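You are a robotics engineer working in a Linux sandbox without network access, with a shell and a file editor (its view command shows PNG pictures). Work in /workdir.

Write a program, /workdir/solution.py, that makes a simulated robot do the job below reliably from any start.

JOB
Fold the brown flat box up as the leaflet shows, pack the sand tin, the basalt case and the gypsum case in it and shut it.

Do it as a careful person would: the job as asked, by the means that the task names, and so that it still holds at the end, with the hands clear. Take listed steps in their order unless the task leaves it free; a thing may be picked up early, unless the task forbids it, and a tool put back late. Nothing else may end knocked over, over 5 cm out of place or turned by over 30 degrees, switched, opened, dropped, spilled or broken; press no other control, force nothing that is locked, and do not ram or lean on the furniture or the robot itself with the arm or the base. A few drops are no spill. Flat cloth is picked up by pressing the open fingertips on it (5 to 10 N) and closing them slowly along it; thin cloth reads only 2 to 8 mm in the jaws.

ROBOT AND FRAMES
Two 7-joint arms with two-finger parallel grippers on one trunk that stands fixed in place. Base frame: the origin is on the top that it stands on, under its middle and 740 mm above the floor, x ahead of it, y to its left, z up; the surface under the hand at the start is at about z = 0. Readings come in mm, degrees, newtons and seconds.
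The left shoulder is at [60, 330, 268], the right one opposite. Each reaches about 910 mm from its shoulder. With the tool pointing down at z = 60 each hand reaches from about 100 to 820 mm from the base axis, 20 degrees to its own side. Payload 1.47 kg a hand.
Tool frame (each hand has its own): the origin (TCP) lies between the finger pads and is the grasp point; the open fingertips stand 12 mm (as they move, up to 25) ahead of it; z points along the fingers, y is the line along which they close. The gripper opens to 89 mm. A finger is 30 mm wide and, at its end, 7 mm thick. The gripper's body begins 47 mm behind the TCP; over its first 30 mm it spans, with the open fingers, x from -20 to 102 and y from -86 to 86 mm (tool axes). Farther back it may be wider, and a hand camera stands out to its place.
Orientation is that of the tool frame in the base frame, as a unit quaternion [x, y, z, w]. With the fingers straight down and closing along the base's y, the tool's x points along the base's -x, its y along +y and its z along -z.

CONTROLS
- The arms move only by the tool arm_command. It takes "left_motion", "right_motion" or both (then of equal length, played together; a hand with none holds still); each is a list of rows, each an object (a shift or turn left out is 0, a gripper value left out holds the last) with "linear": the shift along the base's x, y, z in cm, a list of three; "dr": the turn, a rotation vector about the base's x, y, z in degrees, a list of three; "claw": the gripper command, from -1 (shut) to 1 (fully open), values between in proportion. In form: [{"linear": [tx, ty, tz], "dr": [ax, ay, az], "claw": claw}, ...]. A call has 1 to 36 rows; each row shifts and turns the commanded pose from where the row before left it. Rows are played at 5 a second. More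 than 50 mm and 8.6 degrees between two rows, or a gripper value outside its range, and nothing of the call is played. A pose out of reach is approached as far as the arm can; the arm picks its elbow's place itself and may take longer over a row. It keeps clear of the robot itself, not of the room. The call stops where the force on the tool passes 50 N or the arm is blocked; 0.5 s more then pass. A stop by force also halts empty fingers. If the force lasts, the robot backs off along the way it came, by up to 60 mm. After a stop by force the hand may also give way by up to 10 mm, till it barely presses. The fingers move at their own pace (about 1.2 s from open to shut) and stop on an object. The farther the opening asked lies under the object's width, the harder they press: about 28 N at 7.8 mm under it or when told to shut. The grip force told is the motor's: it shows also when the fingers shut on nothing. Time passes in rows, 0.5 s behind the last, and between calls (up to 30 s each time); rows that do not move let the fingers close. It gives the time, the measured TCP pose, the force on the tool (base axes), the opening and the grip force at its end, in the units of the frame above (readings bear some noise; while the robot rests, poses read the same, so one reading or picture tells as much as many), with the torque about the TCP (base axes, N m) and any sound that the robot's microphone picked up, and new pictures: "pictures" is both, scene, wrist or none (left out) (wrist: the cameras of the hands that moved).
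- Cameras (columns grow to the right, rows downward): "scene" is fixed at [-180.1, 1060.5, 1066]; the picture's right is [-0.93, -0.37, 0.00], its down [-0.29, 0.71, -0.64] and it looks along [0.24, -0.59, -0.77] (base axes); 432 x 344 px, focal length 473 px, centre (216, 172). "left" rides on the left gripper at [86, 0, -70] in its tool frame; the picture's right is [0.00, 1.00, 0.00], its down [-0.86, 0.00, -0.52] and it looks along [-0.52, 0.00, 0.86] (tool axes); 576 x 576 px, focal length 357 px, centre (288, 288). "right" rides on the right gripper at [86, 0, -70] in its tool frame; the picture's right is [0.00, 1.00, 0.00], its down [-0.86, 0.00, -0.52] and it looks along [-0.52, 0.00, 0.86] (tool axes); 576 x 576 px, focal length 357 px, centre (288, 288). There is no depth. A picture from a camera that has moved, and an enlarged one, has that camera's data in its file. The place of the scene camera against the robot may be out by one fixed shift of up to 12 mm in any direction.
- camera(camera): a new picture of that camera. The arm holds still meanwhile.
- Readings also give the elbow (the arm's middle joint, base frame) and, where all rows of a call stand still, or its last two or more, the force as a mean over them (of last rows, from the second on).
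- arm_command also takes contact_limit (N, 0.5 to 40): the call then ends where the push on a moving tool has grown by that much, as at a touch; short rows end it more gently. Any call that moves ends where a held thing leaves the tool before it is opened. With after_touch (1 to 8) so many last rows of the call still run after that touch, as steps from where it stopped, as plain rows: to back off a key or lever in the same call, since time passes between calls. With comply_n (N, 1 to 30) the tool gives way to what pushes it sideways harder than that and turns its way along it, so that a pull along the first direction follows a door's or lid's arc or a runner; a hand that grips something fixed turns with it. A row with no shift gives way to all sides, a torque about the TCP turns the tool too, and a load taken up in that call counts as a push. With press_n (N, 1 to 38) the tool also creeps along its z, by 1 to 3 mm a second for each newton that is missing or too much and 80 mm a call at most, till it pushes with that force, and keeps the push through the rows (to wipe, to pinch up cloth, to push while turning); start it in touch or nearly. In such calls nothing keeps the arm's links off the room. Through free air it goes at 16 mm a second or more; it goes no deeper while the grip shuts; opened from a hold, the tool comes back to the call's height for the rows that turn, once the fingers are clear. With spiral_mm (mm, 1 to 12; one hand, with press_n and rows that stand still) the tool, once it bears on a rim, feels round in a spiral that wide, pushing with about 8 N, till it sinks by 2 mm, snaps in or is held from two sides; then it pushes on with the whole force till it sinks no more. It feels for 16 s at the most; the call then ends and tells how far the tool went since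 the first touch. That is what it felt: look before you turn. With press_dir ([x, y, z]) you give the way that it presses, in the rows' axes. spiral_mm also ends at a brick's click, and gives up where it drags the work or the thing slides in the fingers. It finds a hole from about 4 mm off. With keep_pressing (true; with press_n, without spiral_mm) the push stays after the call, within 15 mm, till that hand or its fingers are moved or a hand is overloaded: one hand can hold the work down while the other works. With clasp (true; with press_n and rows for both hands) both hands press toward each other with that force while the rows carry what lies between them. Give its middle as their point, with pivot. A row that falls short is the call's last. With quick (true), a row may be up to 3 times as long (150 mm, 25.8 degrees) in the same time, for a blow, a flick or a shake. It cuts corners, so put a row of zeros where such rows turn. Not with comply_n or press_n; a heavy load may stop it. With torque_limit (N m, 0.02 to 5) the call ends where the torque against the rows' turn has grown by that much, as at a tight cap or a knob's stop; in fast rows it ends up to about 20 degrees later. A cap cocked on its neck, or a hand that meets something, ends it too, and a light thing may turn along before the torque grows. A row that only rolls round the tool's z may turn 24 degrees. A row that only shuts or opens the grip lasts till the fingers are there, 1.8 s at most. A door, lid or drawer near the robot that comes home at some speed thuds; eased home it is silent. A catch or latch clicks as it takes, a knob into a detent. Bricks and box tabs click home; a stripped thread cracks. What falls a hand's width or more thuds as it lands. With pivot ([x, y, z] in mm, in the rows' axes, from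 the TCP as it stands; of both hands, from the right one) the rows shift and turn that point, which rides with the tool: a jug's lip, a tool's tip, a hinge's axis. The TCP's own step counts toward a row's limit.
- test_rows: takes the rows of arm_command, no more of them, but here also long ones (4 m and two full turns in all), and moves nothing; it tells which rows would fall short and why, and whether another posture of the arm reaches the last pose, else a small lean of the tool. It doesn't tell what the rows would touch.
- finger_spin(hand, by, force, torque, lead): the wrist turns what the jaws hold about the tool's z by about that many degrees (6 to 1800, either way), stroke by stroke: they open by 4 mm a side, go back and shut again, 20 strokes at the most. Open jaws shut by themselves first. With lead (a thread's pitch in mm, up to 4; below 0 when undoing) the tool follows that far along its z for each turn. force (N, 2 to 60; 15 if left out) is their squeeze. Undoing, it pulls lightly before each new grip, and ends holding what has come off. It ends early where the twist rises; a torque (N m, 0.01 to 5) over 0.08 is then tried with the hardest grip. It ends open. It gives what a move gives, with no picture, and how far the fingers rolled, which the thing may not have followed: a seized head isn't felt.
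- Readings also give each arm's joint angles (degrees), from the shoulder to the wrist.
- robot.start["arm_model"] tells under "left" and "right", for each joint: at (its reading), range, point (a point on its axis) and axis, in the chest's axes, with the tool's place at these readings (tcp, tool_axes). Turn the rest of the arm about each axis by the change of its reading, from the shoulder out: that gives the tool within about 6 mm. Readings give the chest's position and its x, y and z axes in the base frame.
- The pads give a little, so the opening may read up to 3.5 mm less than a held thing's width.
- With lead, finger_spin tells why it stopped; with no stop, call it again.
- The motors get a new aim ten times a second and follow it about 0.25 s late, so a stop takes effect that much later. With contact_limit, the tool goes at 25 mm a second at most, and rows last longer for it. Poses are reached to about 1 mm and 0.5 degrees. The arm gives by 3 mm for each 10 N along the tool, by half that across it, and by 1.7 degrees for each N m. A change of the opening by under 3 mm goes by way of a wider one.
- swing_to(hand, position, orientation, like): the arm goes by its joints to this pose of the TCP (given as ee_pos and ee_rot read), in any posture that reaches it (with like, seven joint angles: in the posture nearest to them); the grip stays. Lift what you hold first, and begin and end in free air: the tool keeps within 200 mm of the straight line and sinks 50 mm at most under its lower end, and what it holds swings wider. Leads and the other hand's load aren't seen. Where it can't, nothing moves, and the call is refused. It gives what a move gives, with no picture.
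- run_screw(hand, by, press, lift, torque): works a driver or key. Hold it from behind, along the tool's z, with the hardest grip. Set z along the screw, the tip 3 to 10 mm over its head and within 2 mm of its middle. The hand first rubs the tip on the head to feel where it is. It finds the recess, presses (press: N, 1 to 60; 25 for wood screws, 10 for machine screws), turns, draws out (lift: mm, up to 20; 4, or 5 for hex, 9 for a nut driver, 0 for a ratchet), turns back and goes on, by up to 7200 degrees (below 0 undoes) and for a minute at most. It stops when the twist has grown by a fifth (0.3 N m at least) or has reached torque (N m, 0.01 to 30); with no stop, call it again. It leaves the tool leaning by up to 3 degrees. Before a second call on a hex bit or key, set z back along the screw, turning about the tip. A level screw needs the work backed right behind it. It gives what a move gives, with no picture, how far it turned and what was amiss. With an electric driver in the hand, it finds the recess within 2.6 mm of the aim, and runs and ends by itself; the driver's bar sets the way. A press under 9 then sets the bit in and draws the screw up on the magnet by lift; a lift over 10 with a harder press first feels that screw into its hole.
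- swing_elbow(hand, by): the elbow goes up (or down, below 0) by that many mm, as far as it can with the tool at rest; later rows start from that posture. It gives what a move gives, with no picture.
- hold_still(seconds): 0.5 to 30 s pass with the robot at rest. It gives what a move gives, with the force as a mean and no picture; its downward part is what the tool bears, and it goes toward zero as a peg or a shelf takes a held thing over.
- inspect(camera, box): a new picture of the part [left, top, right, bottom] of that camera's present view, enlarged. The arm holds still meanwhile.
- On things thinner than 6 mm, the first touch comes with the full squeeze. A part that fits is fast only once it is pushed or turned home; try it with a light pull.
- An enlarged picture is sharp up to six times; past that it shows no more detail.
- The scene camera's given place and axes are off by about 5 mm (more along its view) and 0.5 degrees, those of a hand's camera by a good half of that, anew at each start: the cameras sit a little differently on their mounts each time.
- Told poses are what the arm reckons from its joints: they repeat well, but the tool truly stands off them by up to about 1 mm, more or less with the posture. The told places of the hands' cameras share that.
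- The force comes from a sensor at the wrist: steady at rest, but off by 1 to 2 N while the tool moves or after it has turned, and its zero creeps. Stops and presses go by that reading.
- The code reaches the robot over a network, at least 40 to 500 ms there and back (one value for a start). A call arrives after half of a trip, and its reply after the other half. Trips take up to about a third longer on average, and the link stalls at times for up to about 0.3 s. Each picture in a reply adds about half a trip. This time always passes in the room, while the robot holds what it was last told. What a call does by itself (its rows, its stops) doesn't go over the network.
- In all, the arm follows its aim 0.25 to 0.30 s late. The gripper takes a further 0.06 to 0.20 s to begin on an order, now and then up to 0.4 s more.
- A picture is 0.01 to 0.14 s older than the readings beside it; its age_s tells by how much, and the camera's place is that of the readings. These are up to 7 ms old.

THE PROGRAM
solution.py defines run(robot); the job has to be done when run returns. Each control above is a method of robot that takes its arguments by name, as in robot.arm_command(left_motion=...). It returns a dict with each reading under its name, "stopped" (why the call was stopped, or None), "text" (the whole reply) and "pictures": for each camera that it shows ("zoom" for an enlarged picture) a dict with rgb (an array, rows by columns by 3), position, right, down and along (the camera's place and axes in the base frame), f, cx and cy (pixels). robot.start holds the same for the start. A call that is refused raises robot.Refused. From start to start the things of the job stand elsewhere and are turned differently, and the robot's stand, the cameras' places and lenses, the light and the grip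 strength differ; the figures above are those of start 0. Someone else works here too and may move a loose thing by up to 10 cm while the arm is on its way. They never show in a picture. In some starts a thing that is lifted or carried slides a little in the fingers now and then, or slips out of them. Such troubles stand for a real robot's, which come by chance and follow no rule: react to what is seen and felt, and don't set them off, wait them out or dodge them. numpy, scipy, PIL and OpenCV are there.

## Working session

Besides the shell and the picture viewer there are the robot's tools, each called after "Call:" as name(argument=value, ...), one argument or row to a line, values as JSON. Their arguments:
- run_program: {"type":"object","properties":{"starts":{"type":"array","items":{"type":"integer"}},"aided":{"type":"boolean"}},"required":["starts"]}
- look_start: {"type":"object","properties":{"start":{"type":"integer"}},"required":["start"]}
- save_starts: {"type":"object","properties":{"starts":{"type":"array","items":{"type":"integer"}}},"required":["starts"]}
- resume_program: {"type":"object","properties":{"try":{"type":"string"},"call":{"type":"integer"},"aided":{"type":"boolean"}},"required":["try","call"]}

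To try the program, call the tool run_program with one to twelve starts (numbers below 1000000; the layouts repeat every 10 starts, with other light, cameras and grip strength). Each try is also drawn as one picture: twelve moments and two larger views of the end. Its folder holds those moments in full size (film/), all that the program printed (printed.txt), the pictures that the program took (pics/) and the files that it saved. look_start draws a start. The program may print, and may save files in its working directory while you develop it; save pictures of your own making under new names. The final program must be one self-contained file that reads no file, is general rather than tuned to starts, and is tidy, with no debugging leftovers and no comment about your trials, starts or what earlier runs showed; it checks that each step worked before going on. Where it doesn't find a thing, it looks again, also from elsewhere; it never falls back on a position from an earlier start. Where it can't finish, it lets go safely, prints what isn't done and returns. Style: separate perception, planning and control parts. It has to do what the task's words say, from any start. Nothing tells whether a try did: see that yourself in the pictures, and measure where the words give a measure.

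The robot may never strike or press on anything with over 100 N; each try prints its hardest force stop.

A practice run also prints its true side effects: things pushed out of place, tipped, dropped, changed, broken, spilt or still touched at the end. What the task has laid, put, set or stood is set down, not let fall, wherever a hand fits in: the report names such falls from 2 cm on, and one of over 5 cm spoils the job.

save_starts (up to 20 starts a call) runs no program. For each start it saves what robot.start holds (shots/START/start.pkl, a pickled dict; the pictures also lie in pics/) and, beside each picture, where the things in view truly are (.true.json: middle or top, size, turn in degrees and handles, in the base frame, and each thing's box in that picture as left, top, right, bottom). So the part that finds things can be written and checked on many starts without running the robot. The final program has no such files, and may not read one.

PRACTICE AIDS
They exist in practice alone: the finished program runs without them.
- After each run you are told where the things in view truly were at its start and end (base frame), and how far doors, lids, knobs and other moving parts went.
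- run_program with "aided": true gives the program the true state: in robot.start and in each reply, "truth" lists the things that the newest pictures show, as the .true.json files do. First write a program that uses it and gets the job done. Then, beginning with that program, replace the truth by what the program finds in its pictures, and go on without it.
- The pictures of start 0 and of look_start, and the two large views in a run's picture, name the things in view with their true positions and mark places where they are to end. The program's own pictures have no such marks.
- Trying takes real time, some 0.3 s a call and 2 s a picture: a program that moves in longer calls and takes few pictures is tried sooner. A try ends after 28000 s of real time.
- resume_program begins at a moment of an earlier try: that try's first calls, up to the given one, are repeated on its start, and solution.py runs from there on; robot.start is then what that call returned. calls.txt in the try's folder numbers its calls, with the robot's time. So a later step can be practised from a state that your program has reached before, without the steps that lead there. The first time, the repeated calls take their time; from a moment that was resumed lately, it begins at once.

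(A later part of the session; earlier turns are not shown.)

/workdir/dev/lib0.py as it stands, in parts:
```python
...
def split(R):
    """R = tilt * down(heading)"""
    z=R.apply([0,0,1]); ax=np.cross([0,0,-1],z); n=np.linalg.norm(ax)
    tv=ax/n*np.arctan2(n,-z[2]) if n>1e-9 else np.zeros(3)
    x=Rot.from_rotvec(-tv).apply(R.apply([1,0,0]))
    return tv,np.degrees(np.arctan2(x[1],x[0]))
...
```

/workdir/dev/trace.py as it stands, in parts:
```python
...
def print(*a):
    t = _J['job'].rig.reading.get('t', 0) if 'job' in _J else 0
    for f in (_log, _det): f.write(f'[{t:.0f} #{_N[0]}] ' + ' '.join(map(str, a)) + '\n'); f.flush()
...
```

```bash
cd /workdir && cat src/10_geometry.py src/15_robot.py && sed -n 95,145p src/20_box.py && grep -n "def grasp_stance" -B22 -A22 src/40_steps.py
```

```text
"""Folds the flat mailer box, packs the three samples into it and shuts it.

Parts: models (geometry, robot, box), perception, planning, control, and the job.
Lengths are in mm, angles in degrees and forces in N.
"""
import collections
import contextlib
import itertools
from dataclasses import dataclass, field, replace

import cv2
import numpy as np
from scipy.ndimage import map_coordinates
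from scipy.optimize import least_squares
from scipy.sparse import csr_matrix
from scipy.sparse.csgraph import dijkstra
from scipy.spatial import cKDTree
from scipy.spatial.transform import Rotation

# ======================================================================
# Models: geometry
# ======================================================================

UP = np.array([0.0, 0.0, 1.0])
HANDS = ("left", "right")


class Setback(Exception):
    """A step did not go as planned; it may be tried again."""


def vec(x, y, z=0.0):
    return np.array([x, y, z], float)


def sin(angle):
    return np.sin(np.radians(angle))


def cos(angle):
    return np.cos(np.radians(angle))


def wrap(angle):
    return (angle + 180.0) % 360.0 - 180.0


def norm(vectors):
    return np.linalg.norm(vectors, axis=-1)


def bearing(vectors):
    return np.degrees(np.arctan2(vectors[..., 1], vectors[..., 0]))


def turn(rotation_vector):
    return Rotation.from_rotvec(rotation_vector, degrees=True).as_matrix()


def turn_between(first, second):
    return Rotation.from_matrix(second @ np.swapaxes(first, -1, -2)).as_rotvec(degrees=True)


def down(heading):
    """Tool axes with the fingers straight down and the camera's side toward the heading."""
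    return turn(np.multiply.outer(heading, UP)) * [1.0, -1.0, -1.0]


def leaning(axes, toward, angle):
    """The tool axes with the top of the hand leant toward a level direction."""
    return turn(np.cross(UP, toward) * angle) @ axes


def other(hand):
    return HANDS[1 - HANDS.index(hand)]


@dataclass(frozen=True, eq=False)
class Pose:
    """A tool pose, with the opening asked for (None: as it is) and the force to exert."""
    p: np.ndarray
    axes: np.ndarray
    gap: float = None
    push: np.ndarray = field(default_factory=lambda: np.zeros(3))

    def moved(self, shift):
        return replace(self, p=self.p + shift)

    def at_height(self, z):
        return Pose(vec(self.p[0], self.p[1], z), self.axes, self.gap)

    def opened(self, gap):
        return replace(self, gap=gap)

    def pushing(self, force):
        return replace(self, push=np.asarray(force, float))


@dataclass(frozen=True)
class Place:
    """Where a thing stands on the table; maps its own frame to the base frame."""
    x: float
    y: float
    yaw: float

    @property
    def origin(self):
        return vec(self.x, self.y)

    @property
    def axes(self):
        c, s = cos(self.yaw), sin(self.yaw)
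        return np.array([[c, -s, 0.0], [s, c, 0.0], [0.0, 0.0, 1.0]])

    @property
    def array(self):
        return np.array([self.x, self.y, self.yaw], float)

    def point(self, local):
        return np.asarray(local, float) @ self.axes.T + self.origin

    def local(self, point):
        return (np.asarray(point, float) - self.origin) @ self.axes

    def pose(self, local):
        return Pose(self.point(local.p), self.axes @ local.axes, local.gap, self.axes @ local.push)


def placed(places, points):
    """Points (k, 3) of a thing's frame for each row (x, y, yaw) of places: (n, k, 3)."""
    c, s = cos(places[:, 2:3]), sin(places[:, 2:3])
    x = places[:, 0:1] + c * points[:, 0] - s * points[:, 1]
    y = places[:, 1:2] + s * points[:, 0] + c * points[:, 1]
    return np.stack([x, y, np.broadcast_to(points[:, 2], x.shape)], -1)


def grid(*ranges):
    return np.stack(np.meshgrid(*ranges, indexing="ij"), -1).reshape(-1, len(ranges)).astype(float)


def distances(first, second):
    """All distances between two sets of points (..., n, 3) and (..., m, 3)."""
    square = (first ** 2).sum(-1)[..., None] + (second ** 2).sum(-1)[..., None, :]
    return np.sqrt(np.maximum(square - 2 * first @ np.swapaxes(second, -1, -2), 0))


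# ======================================================================
# Models: the robot
# ======================================================================

UPPER_ARM = (293.0, 52.5)        # along the link, and its offset
FOREARM = (342.5, 77.5)
WRIST = (247.0, 76.0)            # from the TCP back along the tool, then toward the shoulder
WRIST_REACH = (128.0, 645.0)     # least and greatest distance of the wrist from the shoulder
TURN_LIMIT = 172.0               # of the first and the last joint
JOINT_GIVE = np.array([0.2, 0.9, 1.5, 1.2, 5.0, 2.7, 3.0]) * 1e-6   # rad per N mm
WIDE_OPEN = 89.0
FINGER_HALF_WIDTH = 15.0

# Balls (x, y, z, radius) that enclose the hand, in its tool frame, and the mast, in the base frame.
HAND_BALLS = np.array([
    (0, 0, -251, 44), (0, 0, -206, 44), (0, 0, -156, 47), (0, 0, -106, 48), (0, 23, -68, 32),
    (0, -23, -68, 32), (0, 0, -30, 44), (-37, 0, -80, 24), (55, 0, -101, 24), (94, 0, -82, 27)], float)
FINGER_BALLS = np.array([(0, 1, 8, 17), (0, -1, 8, 17), (0, 1, -30, 36), (0, -1, -30, 36)], float)
ARM_RADII = np.array([58, 58, 55, 55, 55, 55, 60, 60, 62, 50], float)
SHOULDER_BALLS = 2
SHOULDER_BULGE = 78.0            # of the first ball from the first joint's axis
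BALL_RADII = np.concatenate([ARM_RADII, HAND_BALLS[:, 3], FINGER_BALLS[:, 3]])
MAST_BALLS = np.array(
    [(0, 0, 10, 52), (0, 0, 45, 50), (5, 0, 80, 42), (-55, 0, 85, 42)]
    + [(-20 - 0.25 * (z - 120), 0, z, 28) for z in range(120, 640, 40)], float)
FOOT_RADIUS = 66.0
CARD_BERTH = (47.0, 77.0, 77.0)  # that raised card needs from the axes of the mast and of the arms' feet


def tip_reach(gap):
    """How far the fingertips stand ahead of the TCP at this opening."""
    return float(np.interp(gap, [0, 11, 22, 33, 44, 56, 67, 78, 89],
                           [24.4, 25.1, 25.2, 24.8, 23.7, 21.8, 19.3, 16.0, 12.0]))


def tip_at(point, axes, gap=0.0):
    """The pose that has the middle of the fingertips at the point."""
    return Pose(np.asarray(point, float) - axes[:, 2] * tip_reach(gap), axes, gap)


class Arm:
    """Kinematics, bulk and give of one arm, with its elbow straight up."""

    def __init__(self, hand, start):
        self.model = start["arm_model"][hand]
        self.shoulder = np.add(start["chest position"], self.model["point"][0])
        self.sign = np.sign(self.model["axis"][0][2])
        self.column = np.array([(*self.shoulder[:2], z, FOOT_RADIUS) for z in range(0, 301, 50)])

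    def give(self, joints):
        """The matrix that takes a force at the fingertips to their deflection."""
        axes, shift, points, lines = np.eye(3), np.zeros(3), [], []
        for angle, zero, point, line in zip(joints, self.model["at"], self.model["point"], self.model["axis"]):
            points.append(axes @ point + shift)
            lines.append(axes @ line)
            axes = axes @ turn(np.multiply(line, angle - zero))
            shift = points[-1] - axes @ point
        along = axes @ self.model["tool_axes"][2]
        levers = np.cross(lines, axes @ self.model["tcp"] + shift + tip_reach(0) * along - points)
        return levers.T * JOINT_GIVE @ levers + 0.074 * np.eye(3) + 0.173 * np.outer(along, along)

    def plane(self, p, axes):
        """For poses (n): the arm's level direction, its wrist in that plane and the pitch of both links."""
        top = p - WRIST[0] * axes[:, :, 2] - self.shoulder
        radius = norm(top[:, :2])
        wrist = np.stack([radius - WRIST[1], top[:, 2]], -1)
        span, upper, fore = norm(wrist), norm(UPPER_ARM), norm(FOREARM)
        opening = np.degrees(np.arccos(np.clip((span ** 2 + upper ** 2 - fore ** 2) / (2 * span * upper), -1, 1)))
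        rise = bearing(wrist) + opening
        elbow = upper * np.stack([cos(rise), sin(rise)], -1)
        upper_pitch = 90 - rise - bearing(np.array(UPPER_ARM))
        fore_pitch = 90 + bearing(wrist - elbow) - bearing(np.array(FOREARM))
        return top * [1, 1, 0] / np.maximum(radius, 1)[:, None], wrist, upper_pitch, fore_pitch

    def postures(self, p, axes):
        """Poses (n) as rows: the arm's azimuth, the pitch of both links, the hand's twist and its two tilts."""
        out, _, upper, fore = self.plane(p, axes)
        own = turn(np.outer(-bearing(out), UP)) @ axes
        across = np.cross(-UP, own[..., 2])
        size = norm(across)[:, None]
        tilt = across / np.maximum(size, 1e-9) * np.degrees(np.arcsin(np.minimum(size, 1)))
        return np.column_stack([bearing(out), upper, fore, bearing((turn(-tilt) @ own)[..., 0]), tilt[:, :2]])

    def posture(self, pose):
        return self.postures(pose.p[None], pose.axes[None])[0]

    def upright_postures(self, rows):
        """The postures for rows of azimuth, radius, height and twist of an upright hand."""
        azimuth, radius, z, twist = np.transpose(rows)
        p = np.stack([self.shoulder[0] + radius * cos(azimuth), self.shoulder[1] + radius * sin(azimuth), z], -1)
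        return self.postures(p, down(azimuth + np.clip(twist, -150, 150)))

    def poses(self, postures):
        azimuth, upper, fore, twist, tilt_x, tilt_y = postures.T
        rise, fall = 90 - upper - bearing(np.array(UPPER_ARM)), fore - 90 + bearing(np.array(FOREARM))
        radius = norm(UPPER_ARM) * cos(rise) + norm(FOREARM) * cos(fall) + WRIST[1]
        top = np.stack([radius * cos(azimuth), radius * sin(azimuth),
                        norm(UPPER_ARM) * sin(rise) + norm(FOREARM) * sin(fall)], -1)
        axes = turn(np.outer(azimuth, UP)) @ turn(np.stack([tilt_x, tilt_y, 0 * twist], -1)) @ down(twist)
        return self.shoulder + top + WRIST[0] * axes[..., 2], axes

    def pose(self, posture):
        return Pose(*(part[0] for part in self.poses(posture[None])))

    def joints(self, posture):
        azimuth, upper, fore, twist = posture[:4]
        return [float(a) for a in (self.sign * azimuth, upper, 0, 180 - upper - fore, 0, fore, -self.sign * twist)]

    def balls(self, p, axes, gap):
        """For poses (n): the centres of the enclosing balls (n, k, 3) and the room left to the joints' ends."""
        out, wrist, upper, fore = self.plane(p, axes)
        inward = self.sign * np.cross(UP, out)
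        rise = UP * cos(upper)[:, None] + out * sin(upper)[:, None]
        back = UP * cos(fore)[:, None] - out * sin(fore)[:, None]
        centre = self.shoulder + out * wrist[:, :1] + UP * wrist[:, 1:]
        arm = [self.shoulder + rise * length + inward * bulge
               for length, bulge in ((0, SHOULDER_BULGE), (90, 60), (200, 10), (290, 55))]
        arm += [centre + back * length for length in (295, 220, 150, 80, 5)] + [centre + 10 * out + 75 * axes[:, :, 2]]
        fingers = np.tile(FINGER_BALLS[:, :3], (len(p), 1, 1))
        fingers[..., 1] *= np.reshape(gap, (-1, 1)) / 2 + 1
        local = np.concatenate([np.tile(HAND_BALLS[:, :3], (len(p), 1, 1)), fingers], 1)
        hand = p[:, None] + local @ np.swapaxes(axes, 1, 2)
        twist = wrap(bearing(axes[:, :, 0]) - bearing(out))
        span = norm(wrist)
        spare = np.min([span - WRIST_REACH[0], WRIST_REACH[1] - span, wrist[:, 0] - 90,
                        TURN_LIMIT - abs(twist), TURN_LIMIT - abs(bearing(out))], 0)
        return np.concatenate([np.stack(arm, 1), hand], 1), spare




def wings_tucked(angles):
    return angles["back wall"] > 72 and angles["lid"] > 50 and min(angles["left wing"], angles["right wing"]) > 78


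def loose_creases(angles):
    """The creases that may have crept, each with the angle by which it is uncertain."""
    locked = ("front wall", "wall top", "inner wall") if front_locked(angles) else ()
    locked += ("flap",) if angles["back wall"] > 20 else ()
    locked += ("left wing", "right wing") if wings_tucked(angles) else ()
    locked += ("back wall",) if wings_tucked(angles) and angles["lid"] > 82 else ()
    return {name: 3.0 for name, angle in angles.items() if angle != 0 and name not in locked and "ear" not in name}


@dataclass(frozen=True)
class Box:
    place: Place
    angles: dict

    def bent(self, changes):
        return Box(self.place, {**self.angles, **changes})

    def surface(self):
        return self.place.point(folded(SURFACE, self.angles))

    def frames(self):
        axes, origin = self.place.axes, self.place.origin
        return {name: (axes @ a, axes @ b + origin) for name, (a, b) in panel_frames(self.angles).items()}


@dataclass(frozen=True, eq=False)
class Sample:
    hues: tuple           # the range of its colour's hue
    corners: np.ndarray   # of its coloured part
    grips: tuple          # (heading of the hand against it, width between the fingers)
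    symmetry: int         # the turn after which it looks the same
    slot: tuple           # where it goes in the box


SAMPLE_HEIGHT = 20.0
CASE_CORNERS = grid([-35, -12, 12, 35], [-24, 0, 24], [2, SAMPLE_HEIGHT])
CASE_GRIPS = ((0, 48), (180, 48), (90, 70), (-90, 70))
TIN_RIM = np.array([(26.5 * cos(a), 26.5 * sin(a), z) for a in range(0, 360, 15) for z in (14, SAMPLE_HEIGHT)])
SAMPLES = {
    "sand tin": Sample((-15, 20), TIN_RIM, tuple((a, 53) for a in range(0, 360, 30)), 15, (0, -36)),
    "basalt case": Sample((200, 245), CASE_CORNERS, CASE_GRIPS, 180, (40, 38)),
    "gypsum case": Sample((105, 170), CASE_CORNERS, CASE_GRIPS, 180, (-40, 38)),
}
```

```bash
cd /workdir && python3 - <<'E'
import glob
for s in range(170,180):
    rows=[l.split() for l in open(f'runs/063_start{s}/calls.txt') if l[0].isdigit()]
    cams=0
    out=[]
    pics=[f.split('/')[-1] for f in sorted(glob.glob(f'runs/063_start{s}/pics/*.png')) if '/000_' not in f]
    for a,b in zip(rows,rows[1:]):
        if b[3]=='camera': cams+=1
        if b[3]=='hold_still' and float(b[1])-float(a[1])<3: out.append((b[0],b[1],pics[cams-1]))
    print(s,out); print('   ',[l.strip()[:70] for l in open(f'runs/063_start{s}/printed.txt')][:-1])
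E
cat dev/build.py dev/x0.py; ls dev
```

```text
170 [('335', '874.3', '366_right.png'), ('361', '934.9', '393_right.png'), ('451', '1179.9', '497_left.png')]
    ['Setback: the fingers have no proper hold on the sample']
171 [('375', '916.0', '407_right.png'), ('402', '974.9', '435_right.png')]
    []
172 [('66', '120.2', '075_left.png'), ('477', '1099.3', '515_right.png'), ('524', '1190.8', '563_right.png')]
    ['Setback: the fingers have no proper hold on the sample']
173 [('219', '540.7', '249_right.png'), ('399', '938.6', '434_right.png'), ('426', '994.6', '462_right.png'), ('526', '1243.7', '574_left.png'), ('544', '1276.6', '595_left.png'), ('562', '1309.8', '614_left.png'), ('580', '1342.8', '632_left.png'), ('598', '1375.4', '651_left.png'), ('616', '1407.9', '669_left.png'), ('634', '1441.4', '688_left.png'), ('652', '1474.8', '706_left.png'), ('692', '1546.9', '749_left.png')]
    ['Setback: stopped in row 12 (right hand): the force on the tool passed ', 'Setback: stopped (left hand): the held thing left the tool; the comman', 'Setback: the fingers came down on something', 'Setback: the fingers came down on something', 'Setback: the fingers came down on something', 'Setback: the fingers came down on something', 'Setback: the fingers came down on something', 'Setback: the fingers came down on something', 'Setback: the fingers came down on something', 'Setback: the gypsum case has moved']
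174 [('361', '871.0', '390_right.png'), ('410', '972.5', '436_right.png'), ('439', '1033.0', '472_right.png')]
    ['Setback: the edge of the right wing does not come up']
175 [('392', '1001.9', '425_right.png'), ('434', '1105.1', '469_right.png')]
    []
176 [('394', '914.5', '426_right.png'), ('438', '1007.6', '472_right.png'), ('532', '1246.9', '581_right.png')]
    ['Setback: the fingers came down on something']
177 [('92', '199.8', '109_right.png'), ('464', '1169.8', '501_right.png'), ('507', '1269.4', '545_right.png')]
    ['Setback: the fingers came down on something']
178 [('119', '265.8', '137_right.png'), ('391', '951.9', '423_right.png'), ('433', '1039.7', '467_right.png'), ('509', '1255.1', '552_right.png')]
    ['Setback: the sample has slipped out', 'Setback: stopped (right hand): the held thing left the tool; the comma']
179 [('366', '924.3', '399_right.png'), ('410', '1023.0', '445_right.png')]
    []
"""build.py [final] | [run call] [-n actions] [-x extra.py]"""
import sys,glob,json
a=sys.argv[1:]; s=''.join(open(f).read() for f in sorted(glob.glob('/workdir/src/*.py')))
if a[:1]!=['final']:
    s+=open('/workdir/dev/trace.py').read()
    if a and not a[0].startswith('-'):
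        st=[x for x in map(json.loads,open(f'/workdir/runs/{a[0]}/state.jsonl')) if x['call']<=int(a[1])][-1]; st['at']=int(a[1])
        s+=f'_STATE = {st!r}\n'
    if '-n' in a: s+=f"Job.MOST_ACTIONS = {a[a.index('-n')+1]}\n"
    if '-x' in a: s+=open(a[a.index('-x')+1]).read()
compile(s,'solution.py','exec'); open('/workdir/solution.py','w').write(s)
Job.MOST_SETBACKS=10; Job.MOST_TRIES=4; Job.MOST_ACTIONS=56
build.py
cdata.py
chk.py
e1.py
e10.py
e11.py
e12.py
e13_clasp.py
e14.py
e2.py
e3.py
e4.py
e5.py
e6.py
e7.py
e8.py
e9.py
fake.py
fitc.py
fits.py
fits2.py
fits3.py
fits4.py
last.sh
lib0.py
mont.py
offline.py
ops0.py
ops1.py
orth.py
rep.py
sub.py
t1.py
t10.py
t11.py
t12.py
t13.py
t14.py
t15.py
t16.py
t17.py
t18.py
t2.py
t20.py
t21.py
t22.py
t3.py
t3b.py
t4.py
t5.py
t6.py
t7.py
t8.py
t9.py
trace.py
x0.py
x1.py
x2.py
x3.py
x4.py
x5.py
```

```bash
cd /workdir && cat > dev/m2.py <<'E'
import sys,glob
from PIL import Image, ImageDraw
def mont(items,out='/tmp/a.png',cols=4,size=380):
    o=Image.new('RGB',(size*cols,size*((len(items)+cols-1)//cols)))
    for i,f in enumerate(items):
        im=Image.open(f).convert('RGB').resize((size,size))
        ImageDraw.Draw(im).text((4,4),f.split('runs/')[-1].replace('/pics',''),fill=(255,0,0))
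        o.paste(im,(size*(i%cols),size*(i//cols)))
    o.save(out)
def around(run,name,offs):
    fs=sorted(glob.glob(f'/workdir/runs/{run}/pics/*.png')); i=[k for k,f in enumerate(fs) if f.endswith(name+'.png')][0]
    return [fs[i+o] for o in offs]
E
cd dev && python3 - <<'E'
from m2 import *
mont(around('063_start170','497_left',(0,1,2,3))+around('063_start172','075_left',(0,1,2,3))+around('063_start176','581_right',(0,1,2,3))+around('063_start177','109_right',(0,1,2,3)),size=330)
mont(around('063_start173','249_right',(-3,-2,-1,0,1,2,3,4)),'/tmp/b.png')
E
```

```text
(no output)
```

View /tmp/a.png

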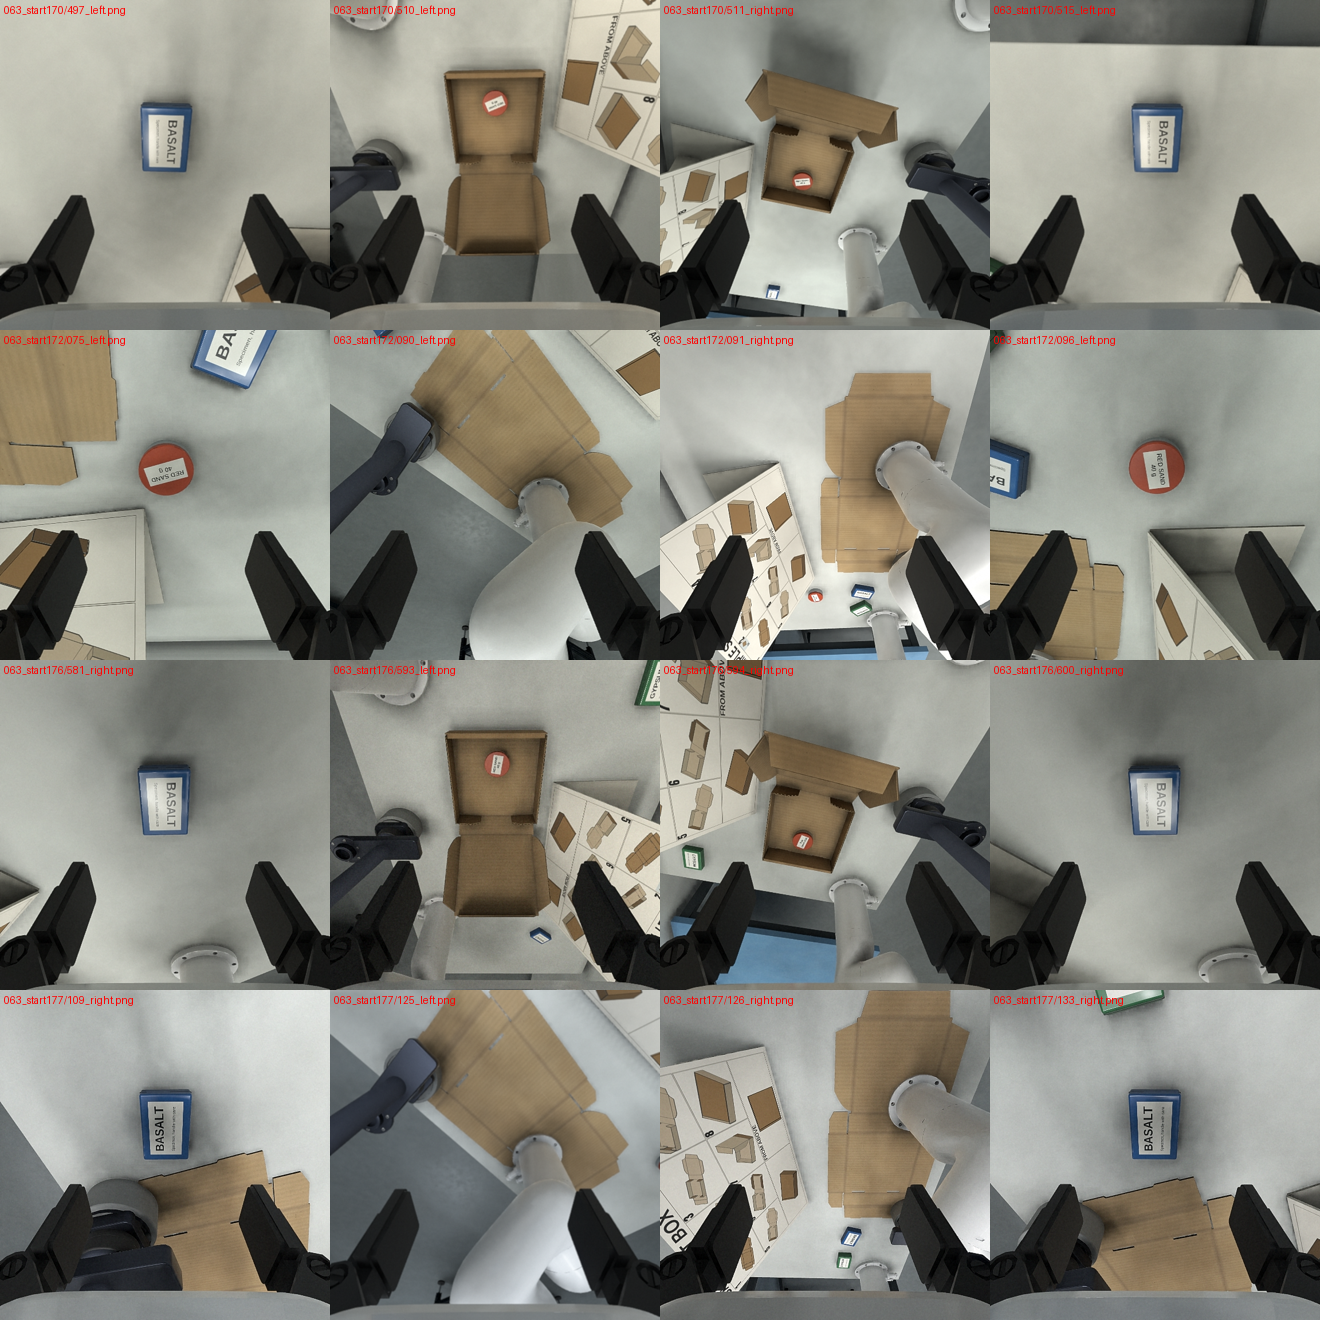

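View /tmp/b.png

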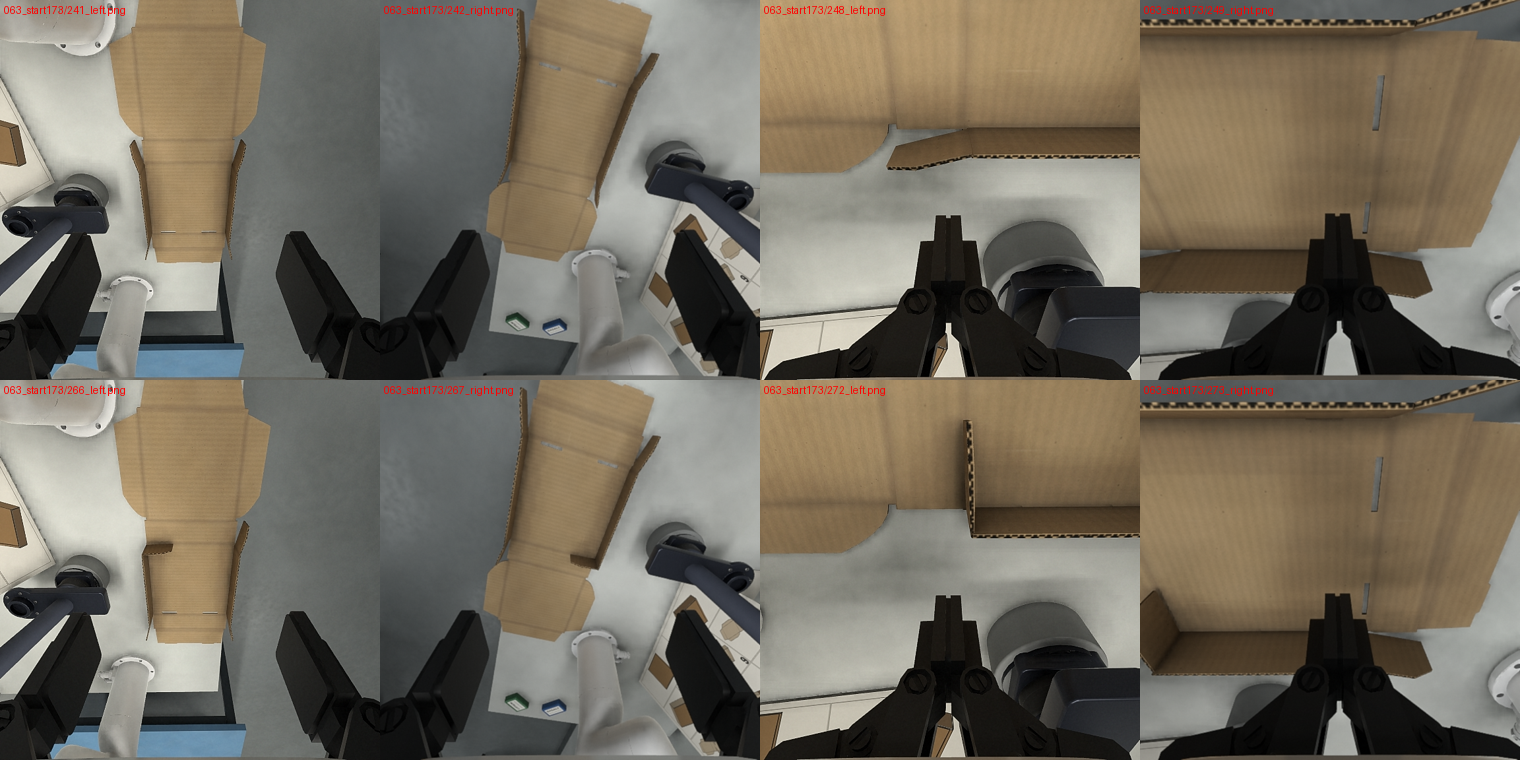

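```bash
cd /workdir && md5sum solution.py final_063.py && sed -n 205,250p runs/063_start173/calls.txt | tr '\n' ';' && echo && cat src/40_steps.py
```

```text
8130d346079bdef02416418475571f50  solution.py
8130d346079bdef02416418475571f50  final_063.py
205 508.0 s camera;206 513.4 s arm_command;207 515.6 s swing_to;208 518.0 s swing_to;209 519.2 s arm_command;210 519.4 s camera;211 519.7 s camera;212 522.7 s arm_command;213 525.6 s arm_command;214 528.2 s arm_command;215 532.2 s arm_command;216 534.7 s arm_command;217 536.5 s arm_command;218 539.5 s arm_command;219 540.7 s hold_still;220 542.1 s arm_command;221 544.2 s arm_command;222 545.6 s arm_command;223 548.5 s arm_command;224 550.8 s swing_to;225 553.3 s swing_to;226 555.8 s arm_command;227 556.0 s camera;228 556.4 s camera;229 561.4 s arm_command;230 563.5 s swing_to;231 565.9 s swing_to;232 567.0 s arm_command;233 567.3 s camera;234 567.6 s camera;235 570.6 s arm_command;236 573.5 s arm_command;237 576.1 s arm_command;238 580.1 s arm_command;239 582.6 s arm_command;240 584.4 s arm_command;241 587.6 s arm_command;242 589.7 s arm_command;243 591.9 s arm_command;244 594.2 s swing_to;245 596.4 s swing_to;246 598.7 s arm_command;247 599.0 s camera;248 599.3 s camera;249 603.7 s arm_command;250 605.4 s swing_to;
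# ======================================================================
# Planning: the steps of the leaflet, and the ways two hands can stand for each
# ======================================================================
# Poses in this part are in the box frame.

HOVER = 105.0          # height of the TCP at which the fingertips are clear of the walls
CREASE_MOMENT = 250.0  # N mm with which a long crease resists
BACK_HINGE, FRONT_MIDDLE = 96.5, -93.0
GUIDE_LEAN = 15.0      # of the peg down which the lid's flap slides into the box
LID_UPRIGHT = tuple({"back wall": back, "lid": lid} for back, lid in ((65, 15), (90, 0), (90, 18), (90, 35)))
# As the peg bends the inner wall over: its v and z, and its push along them.
OVER_FRONT_WALL = ((-95, 85, (3, -1)), (-84, 79, (2, -2)), (-77, 73, (2, -3)), (-70, 64, (0, -3)), (-66, 56, (0, -3)))
# As the peg pushes the lid up: the lid's angle, the peg's lean and how far it reaches under the lid.
UNDER_LID = ((5, 3, 15), (12, 8, 22), (18, 12, 26), (25, 15, 28), (35, 15, 30), (45, 15, 32), (55, 15, 35),
             (65, 12, 38), (78, 6, 40), (90, 0, 40))


@dataclass(frozen=True, eq=False)
class Peg:
    """The shut fingers as a peg that works at one crease; poses give its leading bottom edge."""
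    hinge: np.ndarray
    out: np.ndarray
    heading: float

    def shifted(self, outward=0.0, upward=0.0):
        return replace(self, hinge=self.hinge + outward * self.out + upward * UP)

    def at(self, radius, z, lean=4.0, force=(0.0, 0.0)):
        axes = leaning(down(self.heading), self.out, lean)
        trailing = FINGER_HALF_WIDTH * axes[:, 0] * np.sign(axes[:, 0] @ self.out)
        pose = tip_at(self.hinge + radius * self.out + z * UP + trailing, axes)
        return pose.pushing(force[0] * self.out + force[1] * UP)

    def on_panel(self, radius, angle, lean=4.0, overlap=0.0, inward=0.0, around=0.0):
        """Against the outside of the panel when it is folded by the angle, reaching past that spot by the overlap."""
        c, s = cos(angle), sin(angle)
        return self.at(radius * c + CARD / 2 * s - overlap * sin(lean),
                       radius * s + CARD / 2 * (1 - c) - overlap * cos(lean),
                       lean, (-inward * c - around * s, -inward * s + around * c))


def peg_for(name, along, flipped=False):
    """A peg at this panel's crease, so far along it; unless flipped, the camera is on the outside."""
    out = vec(*PANELS[name].out)
    return Peg(vec(*PANELS[name].hinge) + along * vec(abs(out[1]), abs(out[0])), out, bearing(out) + 180 * flipped)


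def ear_pose(name, heading, angle, z=20.0):
    """The peg against the outside of an ear that is folded by the angle."""
    ear = PANELS[name]
    side, end = np.sign(ear.hinge[0]), ear.out[1]
    along, outside = vec(-side * sin(angle), end * cos(angle)), vec(side * cos(angle), end * sin(angle))
    return tip_at(vec(*ear.hinge, z) + 33 * along + 17 * outside, down(heading))


def jaw_pose(heading, v, z, gap=0.0, force=(0.0, 0.0)):
    """At the middle of the front wall, with the tip of the inner finger's pad at v and z."""
    return tip_at(vec(0, v - gap / 2, z), down(heading), gap).pushing(vec(0, *force))


def flap_pose(u, heading, angle, height, gap):
    """Astride the standing flap, with the whole lid raised by the angle about the back wall's crease."""
    raised, upright = turn(vec(angle, 0)), turn(vec(-0.4 * angle, 0))
    flap = vec(0, PANELS["flap"].hinge[1] - BACK_HINGE) + upright @ vec(0, 0, height + 25)
    return Pose(vec(u, BACK_HINGE, CARD / 2) + raised @ flap, raised @ upright @ down(heading), gap)


def lid_peg(u, heading=90.0):
    """A peg at the lid's crease when the back wall stands."""
    return Peg(vec(u, BACK_HINGE, PANELS["back wall"].width), vec(0, 1), heading)


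def wing_pose(side, heading, back, lid, u=89.0, force=0.0, ahead=0.0):
    """The peg against the outside of a wing, at these angles of the back wall and the lid."""
    wall, total = PANELS["back wall"].width, back + lid
    v = BACK_HINGE + wall * cos(back) + 140 * cos(total) - 18 * sin(total) - ahead
    z = CARD / 2 + wall * sin(back) + 140 * sin(total) + 18 * cos(total)
    return Peg(vec(0, v), vec(side, 0), heading).at(u, z, force=(-force, 0))


@dataclass(frozen=True, eq=False)
class Stance:
    """One hand's part in a step: its telling poses, from the one where it hovers on."""
    poses: list
    cost: float = 0.0
    detail: object = None


@dataclass(frozen=True, eq=False)
class Step:
    name: str
    kind: str
    panel: str
    result: dict      # the crease angles that it leaves
    outcomes: list    # the angles that it may leave when it goes wrong
    pairs: list       # stances of the working and the helping hand, and a cost
    passing: tuple = ()   # angles that it passes through and that need room


def hover_then(*poses):
    return [poses[0].at_height(HOVER), *poses]


def holding_stances(spots):
    return [Stance(hover_then(tip_at(vec(u, v, CARD), down(heading))), detail=vec(u, v))
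            for u, v in spots for heading in range(0, 360, 45)]


def wall_grips(spots, headings):
    return [Stance(hover_then(Pose(vec(u, v, 43), down(heading), 32)), 0.02 * min(abs(u), abs(v)))
            for u, v in spots for heading in headings]


def raising_pairs(name, alongs, holding_spots, farthest):
    """One hand raises a flat panel, the other holds the blank down in line with it."""
    width, helpers, pairs = PANELS[name].width, holding_stances(holding_spots), []
    for along, flipped in itertools.product(alongs, (False, True)):
        peg = peg_for(name, along, flipped)
        bending = [peg.on_panel(width - 11, angle) for angle in (90, farthest)]
        worker = Stance(hover_then(peg.at(width + 7, 0, 1), *bending), 0.04 * abs(along - np.mean(alongs)), peg)
        for helper in helpers:
            aside = norm(np.cross(peg.out, helper.detail - peg.hinge))
            if aside <= 45:
                pairs.append((worker, helper, 0.002 * aside ** 2))
    return pairs


def sweep_of(name, angles):
    return [{name: float(angle)} for angle in angles]


def side_step(side, sign):
    name = f"{side} side"
    ears = {f"{side} front ear": -13.0, f"{side} back ear": -13.0}
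    spots = grid([-sign * 35, -sign * 58], range(-60, 61, 30))
    return Step(f"raise the {name}", "raise_side", name, {name: 88.0, **ears},
                sweep_of(name, range(0, 80, 4)) + [{name: float(angle), **ears} for angle in range(60, 112, 2)],
                raising_pairs(name, (-65, -35, 0, 35, 65), spots, 150))


def ear_step(side, end):
    name = f"{side} {end} ear"
    toward = PANELS[name].out[1]
    pegs = [peg_for(f"{side} side", 68 * toward, flipped) for flipped in (False, True)]
    workers = [Stance(hover_then(*(ear_pose(name, peg.heading, angle) for angle in (-42, 50, 170)), peg.at(22, 38, 0)),
                      detail=peg) for peg in pegs]
    helpers = holding_stances(grid([-50, 0, 50], [0, -60, -125] if toward > 0 else [0, 60, 130]))
    return Step(f"fold the {name} in", "fold_ear", name, {name: 89.0}, sweep_of(name, (-13, 0)),
                [(worker, helper, 0.04 * norm(helper.detail - vec(*PANELS[name].hinge)))
                 for worker in workers for helper in helpers])


def squaring_step(side, sign):
    name = f"{side} side"
    pegs = [peg_for(name, along, flipped) for along in (-60, 0, 60) for flipped in (False, True)]
    workers = [Stance(hover_then(peg.at(22, 38, 0), peg.at(-5, 38, 0)), detail=peg) for peg in pegs]
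    helpers = holding_stances(grid([0, -sign * 50], [-55, 0, 55]))
    return Step(f"set the {name} upright", "square_side", name, {name: 89.0}, sweep_of(name, range(60, 100, 2)),
                [(worker, helper, 0.04 * abs(helper.detail[1] - worker.detail.hinge[1]))
                 for worker in workers for helper in helpers])


def front_step():
    peg = peg_for("front wall", 0)
    raising = [peg.at(106, 0, 1)] + [peg.on_panel(97, angle, overlap=10) for angle in (35, 65, 90)]
    workers = [Stance(hover_then(*raising, *(jaw_pose(turned, -64, 56) for turned in np.linspace(-90, heading, 4)),
                                 jaw_pose(heading, -63, 40, 46), jaw_pose(heading, -70, 6, 30)), detail=heading)
               for heading in (0, -180)]
    helpers = holding_stances(grid([-30, 0, 30], [66]))
    kinks = ((0, 0), (5, 15), (15, 28), (35, 30), (56, 40), (65, 60), (85, 95))
    return Step("roll the front wall over and lock it", "roll_front", "front wall",
                {"front wall": 90.0, "wall top": 85.0, "inner wall": 95.0},
                [{"front wall": wall, "wall top": top, "inner wall": inner}
                 for wall in range(0, 81, 5) for top, inner in kinks],
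                [(worker, helper, 0.05 * abs(helper.detail[0])) for worker in workers for helper in helpers])


def wing_step(side, sign):
    name = f"{side} wing"
    return Step(f"raise the {name}", "raise_wing", name, {name: 64.0}, sweep_of(name, range(0, 100, 4)),
                raising_pairs(name, (215, 250, 285), grid([-sign * 35, -sign * 58], range(190, 300, 30)), 118))


def flap_step():
    return Step("raise the lid's flap", "raise_flap", "flap", {"flap": 89.0}, sweep_of("flap", range(0, 120, 4)),
                raising_pairs("flap", (-40, 0, 40), grid([-40, 0, 40], [170, 195]), 150))


def back_step():
    workers = []
    for u, heading in itertools.product((-30, 0, 30), (0, 180)):
        peg = peg_for("back wall", u)
        workers.append(Stance(hover_then(
            peg.at(248, 5, 3), *hover_then(flap_pose(u, heading, 0, 14, 30)), flap_pose(u, heading, 42, 14, 0),
            *(peg.on_panel(230, *knot) for knot in UNDER_LID[3:]), lid_peg(u).on_panel(150, 125, 0)),
            0.03 * abs(u), (u, heading)))
    helpers = wall_grips([(u, FRONT_MIDDLE) for u in (-60, 0, 60)], (0, 180))
    return Step("raise the back wall and the lid", "raise_back", "back wall", {"back wall": 41.0, "lid": 16.0},
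                [{"back wall": back, "lid": lid} for back, lid in grid(range(0, 70, 5), range(0, 31, 6))],
                [(worker, helper, 0) for worker in workers for helper in helpers], LID_UPRIGHT)


def lid_outcomes():
    tucked = {"back wall": 90.0, "left wing": 87.0, "right wing": 87.0}
    return ([{**tucked, "lid": float(lid)} for lid in range(30, 93, 2)]
            + [{"back wall": back, "lid": lid, "left wing": 64.0, "right wing": 64.0}
               for back, lid in grid(range(30, 91, 6), range(10, 71, 6))])


def tuck_step():
    def stances(side):
        return [Stance([wing_pose(side, heading, 41, 16, 120).moved(70 * UP), wing_pose(side, heading, 41, 16, 120)]
                       + [wing_pose(side, heading, *angles) for angles in np.linspace((41, 16), (90, 25), 5)]
                       + [wing_pose(side, heading, 90, lid) for lid in (41, 57, 73)]
                       + [wing_pose(side, heading, 90, 73, 104).moved(z * UP) for z in (0, 50)],
                       3 * (side * cos(heading) < 0), heading) for heading in (0, 180)]
    return Step("lower the lid with its wings inside", "tuck_wings", "lid",
                {"back wall": 84.0, "lid": 66.0, "left wing": 87.0, "right wing": 87.0}, lid_outcomes(),
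                [(worker, helper, 0) for worker in stances(1) for helper in stances(-1)], LID_UPRIGHT)


def shut_step():
    pegs = [(lid_peg(u), radius) for u in (-45, 0, 45) for radius in (90, 115)]
    workers = [Stance([peg.on_panel(radius, 165, 0).moved(55 * UP), peg.on_panel(radius, 170, 0)],
                      0.04 * abs(peg.hinge[0]) + 0.05 * (115 - radius), (peg, radius)) for peg, radius in pegs]
    guides = [Peg(vec(u, 0), vec(0, -1), -90) for u in (-60, -30, 0, 30, 60)]
    helpers = [Stance([guide.at(radius, z, GUIDE_LEAN) for radius, z in ((120, 100), (80, 61), (115, 63))],
                      0.03 * abs(guide.hinge[0]), guide) for guide in guides]
    return Step("shut the lid with its flap inside", "press_shut", "lid", {"back wall": 90.0, "lid": 90.0},
                lid_outcomes(), [(worker, helper, 0) for worker in workers for helper in helpers])


SIDES = (("left", -1), ("right", 1))
# The stages follow the leaflet; within a stage the order is free.
STAGES = (
    [side_step(*side) for side in SIDES],
    [ear_step(side, end) for side, _ in SIDES for end in ("front", "back")],
    [squaring_step(*side) for side in SIDES],
    [front_step()],
    [wing_step(*side) for side in SIDES] + [flap_step()],
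    [back_step()],
    [tuck_step()],
    [shut_step()],
)
WALL_GRIPS = {"front wall": wall_grips([(u, FRONT_MIDDLE) for u in (-50, 0, 50)], (0, 180)),
              **{f"{side} side": wall_grips([(sign * 92, v) for v in (-65, -30, 0, 30, 65)], (90, -90))
                 for side, sign in SIDES}}


def walls_to_grip(angles):
    """The stances in which a hand can take the box by a wall."""
    standing = [f"{side} side" for side, _ in SIDES if 75 < angles[f"{side} side"] < 105]
    return [grip for wall in standing + ["front wall"] * bool(front_locked(angles)) for grip in WALL_GRIPS[wall]]


def is_done(step, angles):
    angle = angles[step.panel]
    if step.kind == "raise_side":
        ears = max(angles[name] for name, panel in PANELS.items() if panel.parent == step.panel)
        return angle > (60 if ears > 45 else 84)
    return {"fold_ear": angle > 80, "square_side": not 60 < angle < 85 or front_locked(angles),
            "roll_front": front_locked(angles), "raise_wing": angle > 52, "raise_flap": angle > 78,
            "raise_back": angle + angles["lid"] > 42, "tuck_wings": wings_tucked(angles),
            "press_shut": wings_tucked(angles) and angle + angles["back wall"] > 173.5}[step.kind]


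def steps_left(angles):
    return tuple(step for stage in STAGES for step in stage if not is_done(step, angles))
```

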